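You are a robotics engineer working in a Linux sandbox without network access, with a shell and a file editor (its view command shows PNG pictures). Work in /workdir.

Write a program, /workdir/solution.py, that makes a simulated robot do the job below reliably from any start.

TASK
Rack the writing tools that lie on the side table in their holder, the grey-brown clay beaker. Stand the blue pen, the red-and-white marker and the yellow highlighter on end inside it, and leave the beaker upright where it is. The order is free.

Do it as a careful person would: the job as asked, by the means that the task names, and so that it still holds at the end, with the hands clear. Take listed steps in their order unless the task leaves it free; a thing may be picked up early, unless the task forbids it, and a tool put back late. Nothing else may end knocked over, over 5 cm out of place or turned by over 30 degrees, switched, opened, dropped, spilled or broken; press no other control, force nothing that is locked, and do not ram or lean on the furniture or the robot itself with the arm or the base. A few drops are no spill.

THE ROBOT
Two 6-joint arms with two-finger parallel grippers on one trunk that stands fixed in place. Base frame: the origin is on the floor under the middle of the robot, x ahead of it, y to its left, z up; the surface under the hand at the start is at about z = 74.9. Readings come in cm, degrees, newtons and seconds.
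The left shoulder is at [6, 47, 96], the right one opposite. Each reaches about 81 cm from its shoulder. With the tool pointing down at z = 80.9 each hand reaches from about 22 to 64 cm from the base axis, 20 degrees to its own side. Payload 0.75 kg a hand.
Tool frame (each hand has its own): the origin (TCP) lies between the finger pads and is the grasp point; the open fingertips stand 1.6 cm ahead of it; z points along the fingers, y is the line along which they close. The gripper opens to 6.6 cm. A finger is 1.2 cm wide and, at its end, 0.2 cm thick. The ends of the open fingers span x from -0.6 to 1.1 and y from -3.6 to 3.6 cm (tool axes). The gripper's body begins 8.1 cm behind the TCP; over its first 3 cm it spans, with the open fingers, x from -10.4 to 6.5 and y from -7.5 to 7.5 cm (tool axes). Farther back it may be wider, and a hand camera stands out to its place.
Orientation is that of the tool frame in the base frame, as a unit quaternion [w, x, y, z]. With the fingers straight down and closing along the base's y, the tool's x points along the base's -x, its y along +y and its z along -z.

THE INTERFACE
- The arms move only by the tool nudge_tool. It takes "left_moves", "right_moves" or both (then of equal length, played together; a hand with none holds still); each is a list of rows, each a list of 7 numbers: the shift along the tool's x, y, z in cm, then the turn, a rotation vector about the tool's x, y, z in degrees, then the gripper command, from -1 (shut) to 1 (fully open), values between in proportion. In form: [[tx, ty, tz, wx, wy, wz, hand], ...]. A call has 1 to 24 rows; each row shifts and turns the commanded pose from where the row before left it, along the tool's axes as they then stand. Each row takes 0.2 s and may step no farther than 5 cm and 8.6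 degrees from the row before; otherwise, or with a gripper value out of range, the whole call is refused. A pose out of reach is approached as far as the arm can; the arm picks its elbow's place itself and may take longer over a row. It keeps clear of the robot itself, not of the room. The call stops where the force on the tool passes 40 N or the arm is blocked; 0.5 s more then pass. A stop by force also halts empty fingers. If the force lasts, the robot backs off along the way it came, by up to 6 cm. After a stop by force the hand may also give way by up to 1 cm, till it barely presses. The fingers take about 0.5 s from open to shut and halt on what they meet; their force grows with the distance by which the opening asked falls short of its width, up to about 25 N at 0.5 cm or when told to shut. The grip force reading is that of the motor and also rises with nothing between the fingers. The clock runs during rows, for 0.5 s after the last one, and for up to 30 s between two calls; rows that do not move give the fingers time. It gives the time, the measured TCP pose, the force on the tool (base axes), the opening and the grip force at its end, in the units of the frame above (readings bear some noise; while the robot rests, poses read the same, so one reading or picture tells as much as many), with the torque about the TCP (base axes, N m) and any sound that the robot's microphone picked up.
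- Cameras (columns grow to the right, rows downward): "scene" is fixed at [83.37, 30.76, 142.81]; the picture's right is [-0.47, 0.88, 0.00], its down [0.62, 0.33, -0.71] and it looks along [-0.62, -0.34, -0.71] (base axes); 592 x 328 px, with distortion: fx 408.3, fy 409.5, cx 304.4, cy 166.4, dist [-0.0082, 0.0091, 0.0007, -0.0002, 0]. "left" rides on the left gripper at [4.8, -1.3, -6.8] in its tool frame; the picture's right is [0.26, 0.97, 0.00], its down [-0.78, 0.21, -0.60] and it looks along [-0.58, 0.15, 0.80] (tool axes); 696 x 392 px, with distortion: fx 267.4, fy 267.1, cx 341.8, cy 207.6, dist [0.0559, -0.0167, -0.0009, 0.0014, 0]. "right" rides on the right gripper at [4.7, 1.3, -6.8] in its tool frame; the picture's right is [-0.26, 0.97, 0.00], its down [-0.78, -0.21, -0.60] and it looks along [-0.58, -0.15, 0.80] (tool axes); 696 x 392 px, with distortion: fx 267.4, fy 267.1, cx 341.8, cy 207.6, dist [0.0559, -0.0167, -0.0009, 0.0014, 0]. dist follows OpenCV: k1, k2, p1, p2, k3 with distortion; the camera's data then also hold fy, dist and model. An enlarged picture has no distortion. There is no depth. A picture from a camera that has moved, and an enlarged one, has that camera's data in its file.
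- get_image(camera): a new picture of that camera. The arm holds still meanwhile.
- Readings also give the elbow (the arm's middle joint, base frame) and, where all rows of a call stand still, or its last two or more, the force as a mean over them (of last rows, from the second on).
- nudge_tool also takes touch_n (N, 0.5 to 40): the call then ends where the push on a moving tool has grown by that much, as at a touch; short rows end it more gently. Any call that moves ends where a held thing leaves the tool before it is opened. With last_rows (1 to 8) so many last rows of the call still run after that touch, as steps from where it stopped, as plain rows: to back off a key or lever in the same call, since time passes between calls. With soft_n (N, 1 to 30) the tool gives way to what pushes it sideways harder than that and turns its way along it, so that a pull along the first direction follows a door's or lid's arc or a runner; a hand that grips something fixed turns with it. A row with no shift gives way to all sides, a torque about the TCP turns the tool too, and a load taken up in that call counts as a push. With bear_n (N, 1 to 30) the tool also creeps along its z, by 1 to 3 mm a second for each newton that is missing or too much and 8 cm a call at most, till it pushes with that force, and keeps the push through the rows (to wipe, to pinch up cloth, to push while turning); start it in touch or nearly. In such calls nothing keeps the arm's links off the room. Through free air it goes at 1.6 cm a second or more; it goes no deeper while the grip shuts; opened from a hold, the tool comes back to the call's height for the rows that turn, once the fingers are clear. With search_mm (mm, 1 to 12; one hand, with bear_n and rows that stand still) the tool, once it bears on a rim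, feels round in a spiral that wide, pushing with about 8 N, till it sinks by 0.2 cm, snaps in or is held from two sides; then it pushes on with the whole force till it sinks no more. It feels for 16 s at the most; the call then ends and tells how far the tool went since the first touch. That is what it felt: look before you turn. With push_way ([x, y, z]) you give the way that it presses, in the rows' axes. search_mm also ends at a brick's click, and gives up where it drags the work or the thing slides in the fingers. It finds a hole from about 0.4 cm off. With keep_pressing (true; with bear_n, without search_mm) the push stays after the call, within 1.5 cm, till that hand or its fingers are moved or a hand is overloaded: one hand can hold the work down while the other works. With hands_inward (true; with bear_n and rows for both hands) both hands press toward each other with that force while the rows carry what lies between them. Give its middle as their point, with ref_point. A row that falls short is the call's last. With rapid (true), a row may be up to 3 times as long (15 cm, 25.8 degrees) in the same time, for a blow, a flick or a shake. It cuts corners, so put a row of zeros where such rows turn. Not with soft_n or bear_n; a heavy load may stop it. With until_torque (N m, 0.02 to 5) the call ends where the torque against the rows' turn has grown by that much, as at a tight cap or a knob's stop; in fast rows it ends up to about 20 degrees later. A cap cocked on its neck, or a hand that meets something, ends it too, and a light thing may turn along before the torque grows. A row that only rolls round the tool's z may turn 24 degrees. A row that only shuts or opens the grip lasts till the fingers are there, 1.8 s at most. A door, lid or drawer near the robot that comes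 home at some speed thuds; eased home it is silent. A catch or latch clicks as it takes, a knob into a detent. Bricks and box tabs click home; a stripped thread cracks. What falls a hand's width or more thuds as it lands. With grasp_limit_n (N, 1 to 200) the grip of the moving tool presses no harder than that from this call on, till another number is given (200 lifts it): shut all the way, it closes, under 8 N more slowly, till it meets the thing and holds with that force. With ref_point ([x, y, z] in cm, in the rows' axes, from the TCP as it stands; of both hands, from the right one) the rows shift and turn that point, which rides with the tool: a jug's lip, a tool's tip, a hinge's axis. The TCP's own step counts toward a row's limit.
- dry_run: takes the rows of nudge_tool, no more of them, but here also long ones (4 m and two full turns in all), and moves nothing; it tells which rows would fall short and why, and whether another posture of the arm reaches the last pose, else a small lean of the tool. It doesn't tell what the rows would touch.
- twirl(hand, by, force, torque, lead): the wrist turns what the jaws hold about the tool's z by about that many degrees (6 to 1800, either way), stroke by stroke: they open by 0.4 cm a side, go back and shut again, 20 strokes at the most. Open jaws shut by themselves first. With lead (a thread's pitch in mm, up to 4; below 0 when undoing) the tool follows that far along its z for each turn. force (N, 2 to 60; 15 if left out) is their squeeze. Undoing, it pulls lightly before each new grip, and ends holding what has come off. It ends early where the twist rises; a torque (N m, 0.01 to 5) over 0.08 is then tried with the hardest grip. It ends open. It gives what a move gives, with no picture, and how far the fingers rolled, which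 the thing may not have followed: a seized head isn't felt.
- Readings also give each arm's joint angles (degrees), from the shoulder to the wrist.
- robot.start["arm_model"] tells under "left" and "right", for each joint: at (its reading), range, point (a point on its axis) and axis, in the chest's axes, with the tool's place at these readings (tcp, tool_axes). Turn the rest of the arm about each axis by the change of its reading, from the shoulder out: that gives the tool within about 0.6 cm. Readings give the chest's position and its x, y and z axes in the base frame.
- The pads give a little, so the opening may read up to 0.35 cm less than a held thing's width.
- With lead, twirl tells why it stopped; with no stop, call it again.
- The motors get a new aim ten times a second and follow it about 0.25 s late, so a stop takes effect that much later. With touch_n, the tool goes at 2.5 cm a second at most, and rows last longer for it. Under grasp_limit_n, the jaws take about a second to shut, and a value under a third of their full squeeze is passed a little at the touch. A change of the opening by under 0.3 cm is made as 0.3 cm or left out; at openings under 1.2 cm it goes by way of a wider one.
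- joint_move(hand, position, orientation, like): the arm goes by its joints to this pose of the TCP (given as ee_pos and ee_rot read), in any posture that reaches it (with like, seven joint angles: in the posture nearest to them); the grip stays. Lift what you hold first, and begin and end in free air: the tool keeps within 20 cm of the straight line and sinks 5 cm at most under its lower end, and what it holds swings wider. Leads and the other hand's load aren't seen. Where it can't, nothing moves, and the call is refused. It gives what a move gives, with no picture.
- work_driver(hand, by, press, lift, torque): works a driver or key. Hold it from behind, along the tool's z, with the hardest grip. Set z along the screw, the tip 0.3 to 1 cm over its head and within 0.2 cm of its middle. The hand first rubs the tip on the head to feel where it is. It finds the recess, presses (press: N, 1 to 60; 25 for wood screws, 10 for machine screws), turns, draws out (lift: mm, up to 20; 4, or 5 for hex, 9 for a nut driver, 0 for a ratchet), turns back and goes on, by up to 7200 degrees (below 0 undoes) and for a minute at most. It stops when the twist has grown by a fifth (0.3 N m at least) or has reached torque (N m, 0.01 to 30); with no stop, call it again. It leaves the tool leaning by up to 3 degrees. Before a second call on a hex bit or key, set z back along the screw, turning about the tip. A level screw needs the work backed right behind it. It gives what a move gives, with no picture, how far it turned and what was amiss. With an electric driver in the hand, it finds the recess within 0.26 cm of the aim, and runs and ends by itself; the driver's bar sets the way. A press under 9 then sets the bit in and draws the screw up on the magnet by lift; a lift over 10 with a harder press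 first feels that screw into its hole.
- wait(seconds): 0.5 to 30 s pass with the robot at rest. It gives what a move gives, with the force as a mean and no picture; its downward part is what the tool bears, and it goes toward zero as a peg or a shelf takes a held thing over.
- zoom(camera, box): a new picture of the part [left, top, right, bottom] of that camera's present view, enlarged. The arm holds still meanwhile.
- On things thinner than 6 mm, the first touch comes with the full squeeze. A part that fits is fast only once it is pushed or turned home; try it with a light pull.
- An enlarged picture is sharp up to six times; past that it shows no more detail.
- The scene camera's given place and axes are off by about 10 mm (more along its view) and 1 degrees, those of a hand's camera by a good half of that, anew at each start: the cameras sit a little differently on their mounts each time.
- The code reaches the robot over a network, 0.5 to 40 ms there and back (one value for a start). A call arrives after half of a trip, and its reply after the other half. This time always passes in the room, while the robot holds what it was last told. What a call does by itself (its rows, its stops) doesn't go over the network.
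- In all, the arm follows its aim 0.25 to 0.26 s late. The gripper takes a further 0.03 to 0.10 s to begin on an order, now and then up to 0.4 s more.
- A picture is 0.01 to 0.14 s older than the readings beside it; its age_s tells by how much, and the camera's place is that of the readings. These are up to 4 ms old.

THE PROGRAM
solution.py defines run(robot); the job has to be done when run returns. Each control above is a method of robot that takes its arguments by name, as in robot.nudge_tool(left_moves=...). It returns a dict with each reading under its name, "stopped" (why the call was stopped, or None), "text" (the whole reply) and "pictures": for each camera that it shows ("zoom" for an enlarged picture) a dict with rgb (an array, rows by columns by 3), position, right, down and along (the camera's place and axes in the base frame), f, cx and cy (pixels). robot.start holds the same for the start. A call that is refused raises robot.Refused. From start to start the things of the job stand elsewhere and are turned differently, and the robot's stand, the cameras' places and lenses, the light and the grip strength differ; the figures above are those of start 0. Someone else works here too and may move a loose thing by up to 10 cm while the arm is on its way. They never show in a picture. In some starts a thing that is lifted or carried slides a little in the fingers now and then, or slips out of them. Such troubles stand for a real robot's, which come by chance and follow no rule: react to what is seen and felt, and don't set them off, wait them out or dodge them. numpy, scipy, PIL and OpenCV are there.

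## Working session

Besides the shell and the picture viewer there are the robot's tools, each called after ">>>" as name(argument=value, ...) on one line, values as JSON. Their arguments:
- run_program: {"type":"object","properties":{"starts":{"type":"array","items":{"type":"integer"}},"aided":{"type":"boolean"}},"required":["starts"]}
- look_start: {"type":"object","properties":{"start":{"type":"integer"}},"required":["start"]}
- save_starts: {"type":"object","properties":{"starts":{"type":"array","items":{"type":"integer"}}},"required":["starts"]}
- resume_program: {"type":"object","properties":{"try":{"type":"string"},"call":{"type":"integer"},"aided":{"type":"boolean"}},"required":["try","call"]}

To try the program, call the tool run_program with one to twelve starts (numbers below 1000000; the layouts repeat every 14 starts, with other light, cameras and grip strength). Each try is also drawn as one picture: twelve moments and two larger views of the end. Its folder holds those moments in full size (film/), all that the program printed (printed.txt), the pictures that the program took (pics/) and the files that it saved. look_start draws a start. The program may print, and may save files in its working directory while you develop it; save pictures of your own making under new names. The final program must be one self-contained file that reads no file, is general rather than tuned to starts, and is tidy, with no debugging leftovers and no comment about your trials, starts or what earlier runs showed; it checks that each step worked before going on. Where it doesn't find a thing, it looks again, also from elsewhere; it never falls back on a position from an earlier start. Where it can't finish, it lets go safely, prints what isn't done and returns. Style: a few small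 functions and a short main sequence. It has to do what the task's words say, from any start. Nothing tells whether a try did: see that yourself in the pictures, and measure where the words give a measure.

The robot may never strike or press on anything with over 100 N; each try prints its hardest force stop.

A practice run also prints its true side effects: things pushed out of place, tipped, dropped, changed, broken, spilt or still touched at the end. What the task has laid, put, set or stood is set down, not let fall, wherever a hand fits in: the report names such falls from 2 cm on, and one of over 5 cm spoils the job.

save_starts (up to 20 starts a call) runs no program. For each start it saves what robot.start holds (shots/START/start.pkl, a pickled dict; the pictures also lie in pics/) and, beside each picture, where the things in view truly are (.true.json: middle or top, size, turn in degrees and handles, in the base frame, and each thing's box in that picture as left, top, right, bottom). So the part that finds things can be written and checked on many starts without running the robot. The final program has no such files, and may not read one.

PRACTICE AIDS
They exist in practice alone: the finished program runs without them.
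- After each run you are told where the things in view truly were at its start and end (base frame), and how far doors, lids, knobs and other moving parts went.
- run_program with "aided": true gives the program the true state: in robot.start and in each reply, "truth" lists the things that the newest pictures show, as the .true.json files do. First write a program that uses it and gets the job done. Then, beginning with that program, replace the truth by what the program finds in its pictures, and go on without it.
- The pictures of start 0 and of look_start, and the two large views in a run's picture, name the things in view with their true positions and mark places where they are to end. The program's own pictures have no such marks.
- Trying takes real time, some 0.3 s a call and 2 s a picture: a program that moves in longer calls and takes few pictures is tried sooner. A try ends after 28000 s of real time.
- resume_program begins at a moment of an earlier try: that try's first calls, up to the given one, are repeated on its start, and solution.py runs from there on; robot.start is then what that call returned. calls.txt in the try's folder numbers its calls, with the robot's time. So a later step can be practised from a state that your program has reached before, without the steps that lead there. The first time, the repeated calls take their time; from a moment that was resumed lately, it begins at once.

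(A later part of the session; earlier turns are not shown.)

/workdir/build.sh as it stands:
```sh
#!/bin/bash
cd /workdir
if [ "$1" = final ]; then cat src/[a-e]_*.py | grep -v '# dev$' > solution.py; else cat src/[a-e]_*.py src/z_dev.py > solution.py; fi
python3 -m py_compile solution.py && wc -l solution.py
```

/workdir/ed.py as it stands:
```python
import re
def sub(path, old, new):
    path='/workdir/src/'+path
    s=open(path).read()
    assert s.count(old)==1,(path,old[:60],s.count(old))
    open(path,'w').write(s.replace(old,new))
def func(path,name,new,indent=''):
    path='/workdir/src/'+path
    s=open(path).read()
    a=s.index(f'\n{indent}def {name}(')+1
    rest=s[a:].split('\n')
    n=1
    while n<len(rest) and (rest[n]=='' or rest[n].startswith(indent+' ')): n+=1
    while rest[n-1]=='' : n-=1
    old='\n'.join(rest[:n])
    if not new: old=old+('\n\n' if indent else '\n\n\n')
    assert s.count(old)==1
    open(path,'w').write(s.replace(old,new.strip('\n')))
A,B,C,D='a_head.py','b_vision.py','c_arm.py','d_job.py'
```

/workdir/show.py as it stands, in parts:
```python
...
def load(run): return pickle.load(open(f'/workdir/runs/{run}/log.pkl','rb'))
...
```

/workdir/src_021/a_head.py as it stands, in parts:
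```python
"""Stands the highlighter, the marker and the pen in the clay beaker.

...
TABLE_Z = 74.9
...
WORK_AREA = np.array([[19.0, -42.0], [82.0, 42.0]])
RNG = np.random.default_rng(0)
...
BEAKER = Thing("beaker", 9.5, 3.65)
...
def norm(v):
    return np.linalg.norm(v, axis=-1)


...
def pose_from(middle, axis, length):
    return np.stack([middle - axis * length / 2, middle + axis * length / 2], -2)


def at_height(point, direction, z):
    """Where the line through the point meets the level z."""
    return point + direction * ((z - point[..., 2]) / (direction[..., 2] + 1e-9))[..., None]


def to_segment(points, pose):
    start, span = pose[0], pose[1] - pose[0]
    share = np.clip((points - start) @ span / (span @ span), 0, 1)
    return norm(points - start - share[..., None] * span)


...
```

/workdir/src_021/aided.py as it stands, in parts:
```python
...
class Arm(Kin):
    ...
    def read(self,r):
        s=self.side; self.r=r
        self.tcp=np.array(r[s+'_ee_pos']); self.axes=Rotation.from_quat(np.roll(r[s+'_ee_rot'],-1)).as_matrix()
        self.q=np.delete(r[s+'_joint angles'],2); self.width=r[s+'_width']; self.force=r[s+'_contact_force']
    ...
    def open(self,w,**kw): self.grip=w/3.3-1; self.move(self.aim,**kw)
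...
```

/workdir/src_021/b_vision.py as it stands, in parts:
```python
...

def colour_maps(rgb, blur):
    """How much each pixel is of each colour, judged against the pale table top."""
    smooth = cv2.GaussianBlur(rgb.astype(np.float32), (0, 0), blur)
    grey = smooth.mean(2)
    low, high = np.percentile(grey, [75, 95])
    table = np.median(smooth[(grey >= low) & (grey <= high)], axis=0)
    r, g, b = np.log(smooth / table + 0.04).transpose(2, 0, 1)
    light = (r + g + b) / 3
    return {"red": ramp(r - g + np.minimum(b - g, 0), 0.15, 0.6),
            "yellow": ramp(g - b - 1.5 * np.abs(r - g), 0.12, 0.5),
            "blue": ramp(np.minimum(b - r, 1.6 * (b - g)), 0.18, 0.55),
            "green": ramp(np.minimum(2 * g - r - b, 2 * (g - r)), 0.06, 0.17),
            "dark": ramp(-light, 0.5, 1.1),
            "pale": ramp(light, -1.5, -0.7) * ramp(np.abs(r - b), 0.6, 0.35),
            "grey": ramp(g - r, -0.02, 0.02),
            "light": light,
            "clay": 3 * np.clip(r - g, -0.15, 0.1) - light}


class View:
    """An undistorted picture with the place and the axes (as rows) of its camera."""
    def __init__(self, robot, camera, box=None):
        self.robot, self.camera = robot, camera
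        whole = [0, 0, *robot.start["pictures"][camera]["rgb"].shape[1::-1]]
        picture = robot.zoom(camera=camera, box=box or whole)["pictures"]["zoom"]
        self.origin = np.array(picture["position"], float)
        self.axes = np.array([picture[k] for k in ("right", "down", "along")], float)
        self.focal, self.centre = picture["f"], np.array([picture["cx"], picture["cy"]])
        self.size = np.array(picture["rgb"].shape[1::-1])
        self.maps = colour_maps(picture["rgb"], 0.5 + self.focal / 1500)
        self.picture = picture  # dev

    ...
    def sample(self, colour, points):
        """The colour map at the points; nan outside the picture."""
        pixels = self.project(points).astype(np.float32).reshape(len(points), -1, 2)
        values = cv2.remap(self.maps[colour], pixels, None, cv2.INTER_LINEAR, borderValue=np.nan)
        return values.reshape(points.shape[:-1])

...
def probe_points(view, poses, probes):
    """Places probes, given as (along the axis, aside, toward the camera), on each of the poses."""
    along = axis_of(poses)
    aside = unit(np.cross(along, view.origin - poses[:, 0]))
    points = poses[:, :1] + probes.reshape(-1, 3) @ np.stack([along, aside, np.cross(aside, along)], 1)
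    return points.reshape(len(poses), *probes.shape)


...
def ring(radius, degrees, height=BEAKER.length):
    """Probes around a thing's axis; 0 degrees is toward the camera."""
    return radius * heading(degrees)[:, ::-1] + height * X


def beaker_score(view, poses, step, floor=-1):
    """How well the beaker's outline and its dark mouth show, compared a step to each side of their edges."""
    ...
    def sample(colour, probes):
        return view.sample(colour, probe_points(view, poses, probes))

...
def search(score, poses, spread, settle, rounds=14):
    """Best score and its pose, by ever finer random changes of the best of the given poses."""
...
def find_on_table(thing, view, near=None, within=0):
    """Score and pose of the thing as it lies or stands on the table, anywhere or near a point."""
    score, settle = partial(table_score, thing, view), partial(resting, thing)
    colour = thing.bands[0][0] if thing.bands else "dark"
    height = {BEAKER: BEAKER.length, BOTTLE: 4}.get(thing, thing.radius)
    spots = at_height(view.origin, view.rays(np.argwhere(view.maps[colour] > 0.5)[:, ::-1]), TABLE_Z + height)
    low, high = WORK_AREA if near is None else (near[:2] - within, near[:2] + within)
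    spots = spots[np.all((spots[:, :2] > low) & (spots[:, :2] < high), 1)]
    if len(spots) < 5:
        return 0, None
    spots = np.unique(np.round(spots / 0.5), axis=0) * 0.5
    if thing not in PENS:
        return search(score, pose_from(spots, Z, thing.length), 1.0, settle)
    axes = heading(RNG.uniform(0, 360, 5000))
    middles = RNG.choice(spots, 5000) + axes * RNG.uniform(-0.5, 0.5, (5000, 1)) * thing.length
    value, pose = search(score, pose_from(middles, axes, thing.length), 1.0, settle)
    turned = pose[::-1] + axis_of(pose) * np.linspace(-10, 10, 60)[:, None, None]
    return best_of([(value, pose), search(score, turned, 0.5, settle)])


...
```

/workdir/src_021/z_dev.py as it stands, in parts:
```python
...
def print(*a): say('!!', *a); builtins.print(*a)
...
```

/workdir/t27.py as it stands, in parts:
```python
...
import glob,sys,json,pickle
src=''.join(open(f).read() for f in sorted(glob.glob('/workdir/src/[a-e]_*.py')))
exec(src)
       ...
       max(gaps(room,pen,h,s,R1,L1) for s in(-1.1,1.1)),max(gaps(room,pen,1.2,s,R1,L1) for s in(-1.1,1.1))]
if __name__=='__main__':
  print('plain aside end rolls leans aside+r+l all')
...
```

View /workdir/pics/a.png

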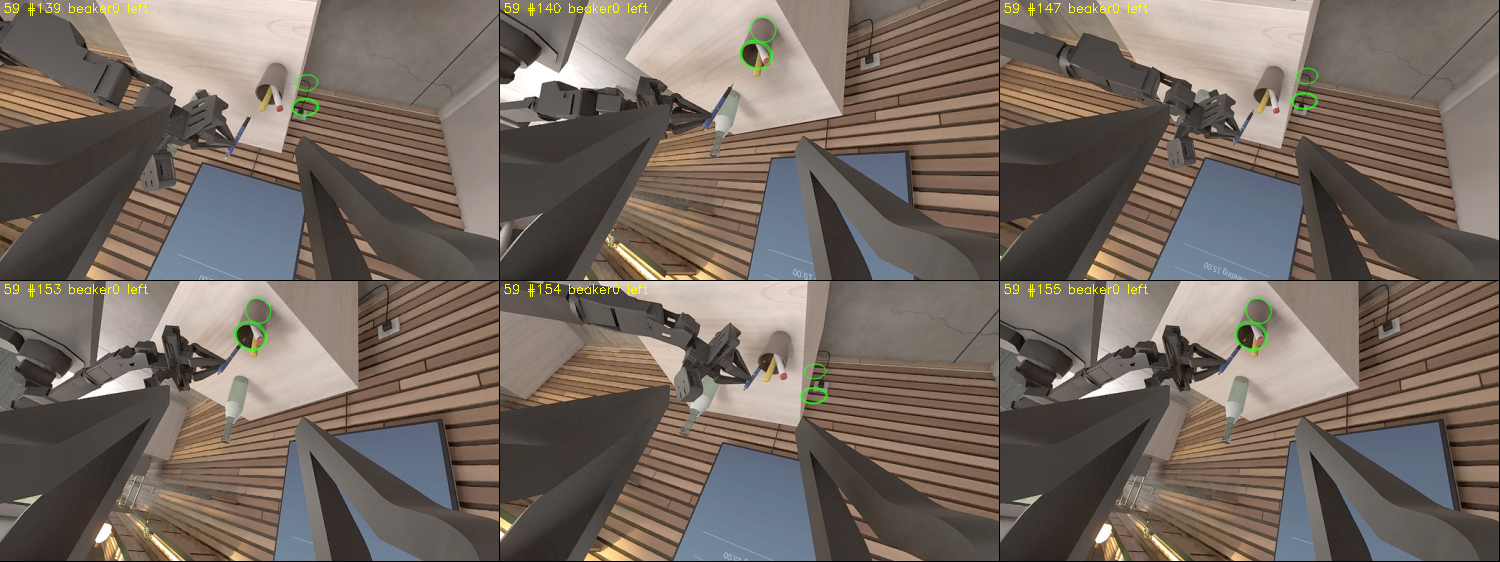

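```bash
cd /workdir && cat > t29.py <<'E'
"""components of the coarse beaker score in logged views"""
import glob,sys,pickle
src=''.join(open(f).read() for f in sorted(glob.glob('/workdir/src/[a-e]_*.py')))
src=src.replace('"light": light,','"light": light,"gr":g-r,"table":table,')
exec(src)
def note(*a,**k):pass
cv2.setNumThreads(1)
def mk(v):
    o=View.__new__(View);p=v['pic'];o.camera=v['camera'];rgb=cv2.imdecode(p['rgb'],1)[...,::-1]
    o.origin,o.axes=v['origin'],v['axes'];o.focal,o.centre=p['f'],np.array([p['cx'],p['cy']]);o.size=np.array(rgb.shape[1::-1]);o.maps=colour_maps(rgb,.5+o.focal/1500);return o
def parts(v,P):
    wall=probe_points(v,P,np.array([ring(3.4,np.arange(-50,51,25),z) for z in (2.5,4.7,7)]))
    return beaker_score(v,P,.4,0)[0],np.nan_to_num(abs(np.diff(v.sample("light",wall),axis=1))).mean(),np.nanmean(v.sample('grey',wall)),np.nanmedian(v.sample('gr',wall))
if __name__=='__main__':
    L=pickle.load(open(f'runs/{sys.argv[1]}/log.pkl','rb'))
    for i in map(int,sys.argv[2].split(',')):
        e=L[i];v=mk(e['views'][0]);c=np.array(e['truth']['clay beaker']['centre'])
        _,p=search(lambda P:beaker_score(v,P,.4,0),pose_from(c+RNG.uniform(-7,7,(2000,3)),Z,9.5),1,partial(resting,BEAKER))
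        print(i,np.round(parts(v,p[None]),3),v.maps['table'].round(),(p.mean(0)-c).round(1),'chosen',np.round(parts(v,e['pose'][None]),3))
E
python3 t29.py 021_start59 137,139,140,147,153,154,155
```

```text
137 [ 0.802  0.07   0.    -0.097] [123. 107.  96.] [0.1 1.1 0.1] chosen [ 0.802  0.071  0.    -0.096]
139 [0.663 0.075 1.    0.045] [141. 111. 111.] [5.1 3.9 0.1] chosen [ 0.465  0.145  0.415 -0.024]
140 [ 0.776  0.059  0.022 -0.05 ] [146. 127. 114.] [-4.9  3.5  0.1] chosen [ 0.776  0.058  0.02  -0.05 ]
147 [0.609 0.07  0.79  0.013] [127. 100. 101.] [7.5 3.2 0.1] chosen [ 0.535  0.146  0.429 -0.029]
153 [0.802 0.06  1.    0.052] [128. 100.  86.] [-5.1  3.3  0.1] chosen [0.796 0.062 1.    0.053]
154 [0.684 0.081 1.    0.044] [118.  92.  81.] [1.3 4.2 0.1] chosen [0.544 0.184 0.534 0.029]
155 [0.813 0.082 0.993 0.044] [121.  94.  81.] [-5.   3.3  0.1] chosen [0.813 0.082 0.993 0.044]
```

```bash
cd /workdir && cat > e11.py <<'E'
from ed import *
sub(B,'''def colour_maps(rgb, blur):
    """How much each pixel is of each colour, judged against the pale table top."""
    smooth = cv2.GaussianBlur(rgb.astype(np.float32), (0, 0), blur)
    grey = smooth.mean(2)
    low, high = np.percentile(grey, [75, 95])
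    table = np.median(smooth[(grey >= low) & (grey <= high)], axis=0)
''','''def colour_maps(rgb, blur, pixels):
    """How much each pixel is of each colour, judged against the table top, the palest of the given pixels."""
    smooth = cv2.GaussianBlur(rgb.astype(np.float32), (0, 0), blur)
    samples = smooth[pixels[:, 1], pixels[:, 0]]
    grey = samples.mean(1)
    low, high = np.percentile(grey, [75, 95])
    table = np.median(samples[(grey >= low) & (grey <= high)], axis=0)
''')
sub(B,'''        self.maps = colour_maps(picture["rgb"], 0.5 + self.focal / 1500)
''','''        pixels = np.argwhere(np.ones(self.size // 4)) * 4
        rays = self.rays(pixels)
        on_table = pixels[in_area(at_height(self.origin, rays, TABLE_Z), WORK_AREA) & (rays[:, 2] < 0)]
        self.maps = colour_maps(picture["rgb"], 0.5 + self.focal / 1500, pixels if box or len(on_table) < 99 else on_table)
''')
sub(B,'''    low, high = WORK_AREA if near is None else (near[:2] - within, near[:2] + within)
    spots = spots[np.all((spots[:, :2] > low) & (spots[:, :2] < high), 1)]
''','''    spots = spots[in_area(spots, WORK_AREA if near is None else (near[:2] - within, near[:2] + within))]
''')
sub(A,'''def to_segment(''','''def in_area(points, corners):
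    return np.all((points[:, :2] > corners[0]) & (points[:, :2] < corners[1]), 1)


def to_segment(''')
sub(B,'''        self.maps = colour_maps(picture["rgb"], 0.5 + self.focal / 1500, pixels if box or len(on_table) < 99 else on_table)
''','''        pixels = pixels if box or len(on_table) < 100 else on_table
        self.maps = colour_maps(picture["rgb"], 0.5 + self.focal / 1500, pixels)
''')
E
python3 e11.py; cat > t30.py <<'E'
"""old vs new colour reference on logged whole views: beaker, pens, bottle"""
import glob,sys,pickle,numpy as np,cv2
from multiprocessing import Pool
cv2.setNumThreads(1)
def load(d):
    g={'__name__':'__main__','note':lambda *a,**k:None};exec(''.join(open(f).read() for f in sorted(glob.glob(f'/workdir/{d}/[a-e]_*.py'))),g);return g
G=[load('src_021'),load('src')]
def mk(g,v):
    p=dict(v['pic']);p['rgb']=cv2.imdecode(p['rgb'],1)[...,::-1]
    class R:
        start={'pictures':{v['camera']:{'rgb':p['rgb']}}}
        def zoom(**k): return {'pictures':{'zoom':p}}
    return g['View'](R,v['camera'])
def job(f):
    L=[e for e in pickle.load(open(f,'rb')) if e['tag']=='beaker0'];out=[]
    for e in L[:3]+L[3::5]:
        row=[e['views'][0]['camera']=='scene']
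        for g in G:
            v=mk(g,e['views'][0])
            for th,n in(('BEAKER','clay beaker'),('BOTTLE','lid'),('PEN','pen'),('MARKER','marker pen')):
                t=e['truth'].get(n)
                if not t or (th!='BEAKER' and not any(e is x for x in L[:3])): row+=[np.nan]*2;continue
                s,p=g['find_on_table'](g[th],v);row+=[s,99 if p is None else np.linalg.norm((p.mean(0)-t['centre'])[:2])]
        out.append(row)
    return out
with Pool(2) as P: a=np.array(sum(P.map(job,sorted(glob.glob('runs/01[678]_*/log.pkl')+glob.glob('runs/021_*/log.pkl')),1),[]),float)
for sc in(0,1):
  for j,n in enumerate(('beaker','bottle','pen','marker')):
    for k in(0,1):
        m=a[a[:,0]==sc][:,1+8*k+2*j:][:,:2];m=m[~np.isnan(m[:,0])];ok=m[:,1]<11
        print('scene' if sc else 'hand',n,'new' if k else 'old',len(m),'right',ok.sum(),np.percentile(m[ok,0],[1,5,25,50]).round(2),'wrong max',m[~ok,0].max(initial=0).round(2),end=' | ' if not k else '\n')
E
time python3 t30.py
```

```text
hand beaker old 326 right 321 [0.62 0.7  0.84 0.9 ] wrong max 0.48 | hand beaker new 326 right 325 [0.65 0.7  0.84 0.9 ] wrong max 0.33
hand bottle old 96 right 96 [0.44 0.48 0.62 0.73] wrong max 0.0 | hand bottle new 96 right 96 [0.44 0.49 0.62 0.73] wrong max 0.0
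hand pen old 96 right 90 [0.07 0.13 0.31 0.45] wrong max 0.0 | hand pen new 96 right 90 [0.08 0.14 0.31 0.46] wrong max 0.0
hand marker old 96 right 80 [0.1  0.18 0.37 0.45] wrong max 0.49 | hand marker new 96 right 80 [0.11 0.18 0.37 0.45] wrong max 0.48
scene beaker old 215 right 215 [0.65 0.7  0.82 0.89] wrong max 0.0 | scene beaker new 215 right 215 [0.58 0.68 0.8  0.88] wrong max 0.0
scene bottle old 48 right 44 [0.02 0.06 0.3  0.73] wrong max 0.35 | scene bottle new 48 right 44 [0.02 0.05 0.28 0.73] wrong max 0.35
scene pen old 48 right 48 [0.05 0.08 0.19 0.32] wrong max 0.0 | scene pen new 48 right 48 [0.08 0.12 0.21 0.34] wrong max 0.0
scene marker old 48 right 48 [0.25 0.29 0.35 0.42] wrong max 0.0 | scene marker new 48 right 48 [0.24 0.29 0.36 0.42] wrong max 0.0
real	2m30.417s
user	4m49.419s
sys	0m5.783s
```

```bash
cd /workdir && sed '/^def job/,$d' t30.py > t31.py && cat >> t31.py <<'E'
L=pickle.load(open('runs/021_start59/log.pkl','rb'))
for g in G: print([(round(s,2),int(np.linalg.norm(p.mean(0)-e['truth']['clay beaker']['centre']))) for e in L if e['tag']=='beaker0' and e['kw']['score']<.5 for s,p in [g['find_on_table'](g['BEAKER'],mk(g,e['views'][0]))]].__repr__().replace('np.float64','').replace('np.float32',''))
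E
python3 t31.py; ./build.sh final && awk 'length>120{print FNR": "length": "$0}' solution.py; grep -n -E 'note\(|say\(|# dev|truth|pickle|open\(' solution.py; python3 -m pyflakes solution.py 2>&1 | head; cp -r src src_022
```

```text
[((0.36), 49), ((0.4), 15), ((0.44), 24), ((0.35), 57), ((0.46), 24), ((0.39), 46), ((0.46), 7), ((0.5), 25), ((0.37), 16), ((0.48), 25), ((0.34), 16), ((0.39), 57), ((0.48), 24), ((0.37), 13), ((0.43), 24), ((0.37), 15), ((0.49), 2)]
[((0.66), 6), ((0.6), 8), ((0.79), 6), ((0.68), 4), ((0.8), 5), ((0.63), 6), ((0.66), 7), ((0.83), 5), ((0.64), 7), ((0.82), 5), ((0.6), 5), ((0.65), 6), ((0.78), 6), ((0.59), 6), ((0.79), 6), ((0.59), 5), ((0.49), 2)]
1122 solution.py
python3.13: No module named pyflakes
```

>>> run_program(starts=[100,101,102,103,104,105,106,107,108,109,110,111])

```text
start 100: the program ran to its end; ended at 238 s after 329 calls; force stops 0; side effects: none; picture: runs/022_start100/film.png
truly, at the start (base frame, cm): pen middle [48.5, -18.4, 75.4], turned -74.0 degrees; clay beaker middle [49.6, 4.5, 79.6], turned 125.0 degrees; marker pen middle [40.0, -2.5, 75.8], turned -98.0 degrees; highlighter middle [62.4, 13.9, 75.7], turned -5.0 degrees; lid middle [69.5, -12.2, 101.2], turned -20.0 degrees; glass water bottle middle [69.5, -12.2, 88.3], turned -20.0 degrees
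truly, at the end (base frame, cm): pen middle [49.8, 5.8, 81.8], turned 45.0 degrees; clay beaker middle [49.6, 4.5, 79.6], turned 125.0 degrees; marker pen middle [50.9, 3.7, 82.1], turned -49.0 degrees; highlighter middle [49.2, 2.7, 81.7], turned 69.0 degrees; lid middle [69.5, -12.2, 101.2], turned -20.0 degrees
Setback: the marker is not where it was.
The pen, the marker and the highlighter stand in the beaker.

start 101: the program ran to its end; ended at 285 s after 349 calls; force stops 0; side effects: none; picture: runs/022_start101/film.png
truly, at the start (base frame, cm): pen middle [45.5, -11.0, 75.4], turned 53.0 degrees; clay beaker middle [49.6, 18.5, 79.6], turned -64.0 degrees; marker pen middle [43.4, 4.4, 75.8], turned -47.0 degrees; highlighter middle [35.7, 17.2, 75.7], turned -35.0 degrees; lid middle [65.9, -8.5, 101.2], turned -20.0 degrees; glass water bottle middle [65.9, -8.5, 88.3], turned -20.0 degrees
truly, at the end (base frame, cm): pen middle [48.1, 18.3, 81.8], turned 56.0 degrees; clay beaker middle [49.6, 18.5, 79.6], turned -63.0 degrees; marker pen middle [48.8, 16.8, 82.3], turned 76.0 degrees; highlighter middle [51.1, 18.3, 81.6], turned -23.0 degrees; lid middle [65.9, -8.5, 101.2], turned -20.0 degrees; glass water bottle middle [65.9, -8.5, 88.3], turned -20.0 degrees
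Setback: a pose is out of reach.
The pen, the marker and the highlighter stand in the beaker.

start 102: the program ran to its end; ended at 232 s after 317 calls; force stops 0; side effects: none; picture: runs/022_start102/film.png
truly, at the start (base frame, cm): pen middle [44.4, -28.3, 75.4], turned 63.0 degrees; clay beaker middle [62.7, -1.5, 79.6], turned 69.0 degrees; marker pen middle [35.6, 1.8, 75.8], turned -16.0 degrees; highlighter middle [33.1, 12.1, 75.7], turned -152.0 degrees; lid middle [65.2, -22.2, 101.2], turned -20.0 degrees; glass water bottle middle [65.2, -22.2, 88.3], turned -20.0 degrees
truly, at the end (base frame, cm): pen middle [60.2, -2.5, 82.6], turned 164.0 degrees; clay beaker middle [62.6, -1.6, 79.6], turned 71.0 degrees; marker pen middle [63.0, -3.4, 82.3], turned -19.0 degrees; highlighter middle [63.8, -0.4, 81.6], turned -149.0 degrees; lid middle [65.2, -22.2, 101.2], turned -20.0 degrees; glass water bottle middle [65.2, -22.2, 88.3], turned -20.0 degrees
The pen, the marker and the highlighter stand in the beaker.

start 103: the program ran to its end; ended at 242 s after 319 calls; force stops 0; side effects: none; picture: runs/022_start103/film.png
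truly, at the start (base frame, cm): pen middle [50.2, -14.1, 75.4], turned 180.0 degrees; clay beaker middle [57.7, -5.5, 79.6], turned 147.0 degrees; marker pen middle [31.2, -11.9, 75.8], turned -92.0 degrees; highlighter middle [52.1, 10.8, 75.7], turned -15.0 degrees; lid middle [65.2, -22.2, 101.2], turned -20.0 degrees; glass water bottle middle [65.2, -22.2, 88.3], turned -20.0 degrees
truly, at the end (base frame, cm): pen middle [55.5, -7.1, 82.6], turned -146.0 degrees; clay beaker middle [57.7, -5.7, 79.6], turned 145.0 degrees; marker pen middle [57.5, -7.5, 82.2], turned -121.0 degrees; highlighter middle [58.1, -3.9, 81.7], turned -137.0 degrees; lid middle [65.2, -22.2, 101.2], turned -20.0 degrees; glass water bottle middle [65.2, -22.2, 88.3], turned -20.0 degrees
The pen, the marker and the highlighter stand in the beaker.

start 104: the program ran to its end; ended at 225 s after 307 calls; force stops 0; side effects: none; picture: runs/022_start104/film.png
truly, at the start (base frame, cm): pen middle [38.9, -2.8, 75.4], turned -47.0 degrees; clay beaker middle [61.9, 14.6, 79.6], turned -17.0 degrees; marker pen middle [41.4, 14.2, 75.8], turned -10.0 degrees; highlighter middle [50.0, 25.6, 75.7], turned 6.0 degrees; lid middle [65.9, -1.9, 101.2], turned -20.0 degrees; glass water bottle middle [65.9, -1.9, 88.3], turned -20.0 degrees
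truly, at the end (base frame, cm): pen middle [61.6, 16.0, 81.9], turned -130.0 degrees; clay beaker middle [61.9, 14.6, 79.6], turned -17.0 degrees; marker pen middle [60.5, 13.5, 82.2], turned 12.0 degrees; highlighter middle [63.3, 15.8, 81.6], turned -176.0 degrees; lid middle [65.9, -1.9, 101.2], turned -20.0 degrees; glass water bottle middle [65.9, -1.9, 88.3], turned -20.0 degrees
The pen, the marker and the highlighter stand in the beaker.

start 105: the program ran to its end; ended at 245 s after 369 calls; force stops 0; side effects: none; picture: runs/022_start105/film.png
truly, at the start (base frame, cm): pen middle [31.4, -14.0, 75.4], turned -73.0 degrees; clay beaker middle [55.8, -13.5, 79.6], turned -112.0 degrees; marker pen middle [41.6, -10.3, 75.8], turned 40.0 degrees; highlighter middle [39.5, 6.4, 75.7], turned -112.0 degrees; lid middle [55.9, -24.2, 101.2], turned -20.0 degrees; glass water bottle middle [55.9, -24.2, 88.3], turned -20.0 degrees
truly, at the end (base frame, cm): pen middle [56.0, -15.0, 81.8], turned -44.0 degrees; clay beaker middle [55.8, -13.5, 79.6], turned -112.0 degrees; marker pen middle [56.1, -12.3, 82.3], turned -33.0 degrees; highlighter middle [57.3, -13.9, 81.6], turned 7.0 degrees; lid middle [55.9, -24.2, 101.2], turned -20.0 degrees; glass water bottle middle [55.9, -24.2, 88.3], turned -20.0 degrees
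Setback: the pen does not come to rest over the beaker.
The pen, the marker and the highlighter stand in the beaker.

start 106: the program ran to its end; ended at 219 s after 297 calls; force stops 0; side effects: none; picture: runs/022_start106/film.png
truly, at the start (base frame, cm): pen middle [45.7, -24.9, 75.4], turned 144.0 degrees; clay beaker middle [47.1, 2.3, 79.6], turned -180.0 degrees; marker pen middle [34.7, 5.6, 75.8], turned -84.0 degrees; highlighter middle [45.0, 13.3, 75.7], turned -173.0 degrees; lid middle [62.7, -22.2, 101.2], turned -20.0 degrees; glass water bottle middle [62.7, -22.2, 88.3], turned -20.0 degrees
truly, at the end (base frame, cm): pen middle [44.5, 2.4, 82.6], turned 158.0 degrees; clay beaker middle [47.1, 2.3, 79.6], turned -180.0 degrees; marker pen middle [47.0, 0.9, 82.3], turned -33.0 degrees; highlighter middle [47.2, 4.1, 81.7], turned 86.0 degrees; lid middle [62.7, -22.2, 101.2], turned -20.0 degrees
The pen, the marker and the highlighter stand in the beaker.

start 107: the program ran to its end; ended at 309 s after 419 calls; force stops 0; side effects: none; picture: runs/022_start107/film.png
truly, at the start (base frame, cm): pen middle [52.7, -17.1, 75.4], turned 94.0 degrees; clay beaker middle [62.8, -3.4, 79.6], turned -31.0 degrees; marker pen middle [35.8, -8.7, 75.8], turned -14.0 degrees; highlighter middle [52.9, 8.9, 75.7], turned 60.0 degrees; lid middle [60.9, -24.9, 101.2], turned -20.0 degrees; glass water bottle middle [60.9, -24.9, 88.3], turned -20.0 degrees
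truly, at the end (base frame, cm): pen middle [63.7, -4.7, 81.8], turned 76.0 degrees; clay beaker middle [62.8, -3.4, 79.6], turned -31.0 degrees; marker pen middle [61.6, -3.8, 81.9], turned 163.0 degrees; highlighter middle [63.0, -2.0, 81.4], turned 23.0 degrees; lid middle [60.9, -24.9, 101.2], turned -20.0 degrees; glass water bottle middle [60.9, -24.9, 88.3], turned -20.0 degrees
Setback: the pen met something on its way into the beaker.
The pen, the marker and the highlighter stand in the beaker.

start 108: the program ran to its end; ended at 250 s after 302 calls; force stops 0; side effects: none; picture: runs/022_start108/film.png
truly, at the start (base frame, cm): pen middle [42.8, -3.1, 75.4], turned 29.0 degrees; clay beaker middle [49.3, 15.1, 79.6], turned 104.0 degrees; marker pen middle [31.1, 2.0, 75.8], turned -67.0 degrees; highlighter middle [40.2, 25.0, 75.7], turned 170.0 degrees; lid middle [55.9, -5.7, 101.2], turned -20.0 degrees; glass water bottle middle [55.9, -5.7, 88.3], turned -20.0 degrees
truly, at the end (base frame, cm): pen middle [50.4, 16.2, 81.9], turned -83.0 degrees; clay beaker middle [49.3, 15.1, 79.6], turned 104.0 degrees; marker pen middle [48.0, 15.3, 82.1], turned 12.0 degrees; highlighter middle [49.5, 13.3, 81.7], turned -68.0 degrees; lid middle [55.9, -5.7, 101.2], turned -20.0 degrees; glass water bottle middle [55.9, -5.7, 88.3], turned -20.0 degrees
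The pen, the marker and the highlighter stand in the beaker.

start 109: the program ran to its end; ended at 235 s after 314 calls; force stops 0; side effects: none; picture: runs/022_start109/film.png
truly, at the start (base frame, cm): pen middle [45.5, -8.2, 75.4], turned 18.0 degrees; clay beaker middle [46.1, 0.2, 79.6], turned 176.0 degrees; marker pen middle [32.5, 4.7, 75.8], turned -39.0 degrees; highlighter middle [41.7, 17.6, 75.7], turned 24.0 degrees; lid middle [60.9, -23.7, 101.2], turned -20.0 degrees; glass water bottle middle [60.9, -23.7, 88.3], turned -20.0 degrees
truly, at the end (base frame, cm): pen middle [44.2, 1.9, 82.5], turned -92.0 degrees; clay beaker middle [46.1, 0.2, 79.6], turned 176.0 degrees; marker pen middle [45.7, -1.9, 82.3], turned -126.0 degrees; highlighter middle [46.0, 2.0, 81.7], turned 106.0 degrees; lid middle [60.9, -23.7, 101.2], turned -20.0 degrees
The pen, the marker and the highlighter stand in the beaker.

start 110: the program ran to its end; ended at 238 s after 297 calls; force stops 0; side effects: none; picture: runs/022_start110/film.png
truly, at the start (base frame, cm): pen middle [39.9, -6.9, 75.4], turned 71.0 degrees; clay beaker middle [43.7, 10.5, 79.6], turned 136.0 degrees; marker pen middle [25.3, 8.7, 75.8], turned -70.0 degrees; highlighter middle [36.9, 22.4, 75.7], turned -135.0 degrees; lid middle [55.9, -5.4, 101.2], turned -20.0 degrees; glass water bottle middle [55.9, -5.4, 88.3], turned -20.0 degrees
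truly, at the end (base frame, cm): pen middle [41.7, 11.8, 82.6], turned -16.0 degrees; clay beaker middle [43.7, 10.5, 79.6], turned 136.0 degrees; marker pen middle [44.0, 9.1, 82.3], turned 29.0 degrees; highlighter middle [44.6, 12.1, 81.7], turned -124.0 degrees; lid middle [55.9, -5.4, 101.2], turned -20.0 degrees; glass water bottle middle [55.9, -5.4, 88.3], turned -20.0 degrees
The pen, the marker and the highlighter stand in the beaker.

start 111: the program ran to its end; ended at 246 s after 343 calls; force stops 0; side effects: none; picture: runs/022_start111/film.png
truly, at the start (base frame, cm): pen middle [47.0, -12.5, 75.4], turned 1.0 degrees; clay beaker middle [44.1, 3.0, 79.6], turned 177.0 degrees; marker pen middle [31.1, -2.5, 75.8], turned -99.0 degrees; highlighter middle [43.3, 14.5, 75.7], turned 1.0 degrees; lid middle [60.9, -13.9, 101.2], turned -20.0 degrees; glass water bottle middle [60.9, -13.9, 88.3], turned -20.0 degrees
truly, at the end (base frame, cm): pen middle [45.1, 2.2, 81.8], turned -180.0 degrees; clay beaker middle [44.1, 3.0, 79.6], turned 177.0 degrees; marker pen middle [45.9, 3.7, 82.2], turned 67.0 degrees; highlighter middle [44.5, 4.7, 81.6], turned -110.0 degrees; lid middle [60.9, -13.9, 101.2], turned -20.0 degrees
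Setback: the pen met something on its way into the beaker.
The pen, the marker and the highlighter stand in the beaker.
```

```bash
cd /workdir && ls runs | tail -15 && wc -l solution.py && md5sum solution.py && ls runs/022_start107
```

```text
021_start66
021_start67
021_start68
022_start100
022_start101
022_start102
022_start103
022_start104
022_start105
022_start106
022_start107
022_start108
022_start109
022_start110
022_start111
1122 solution.py
50546067cdd151d31fb6f77dfdf46ac1  solution.py
calls.txt
film
film.png
pics
printed.txt
solution.py
```

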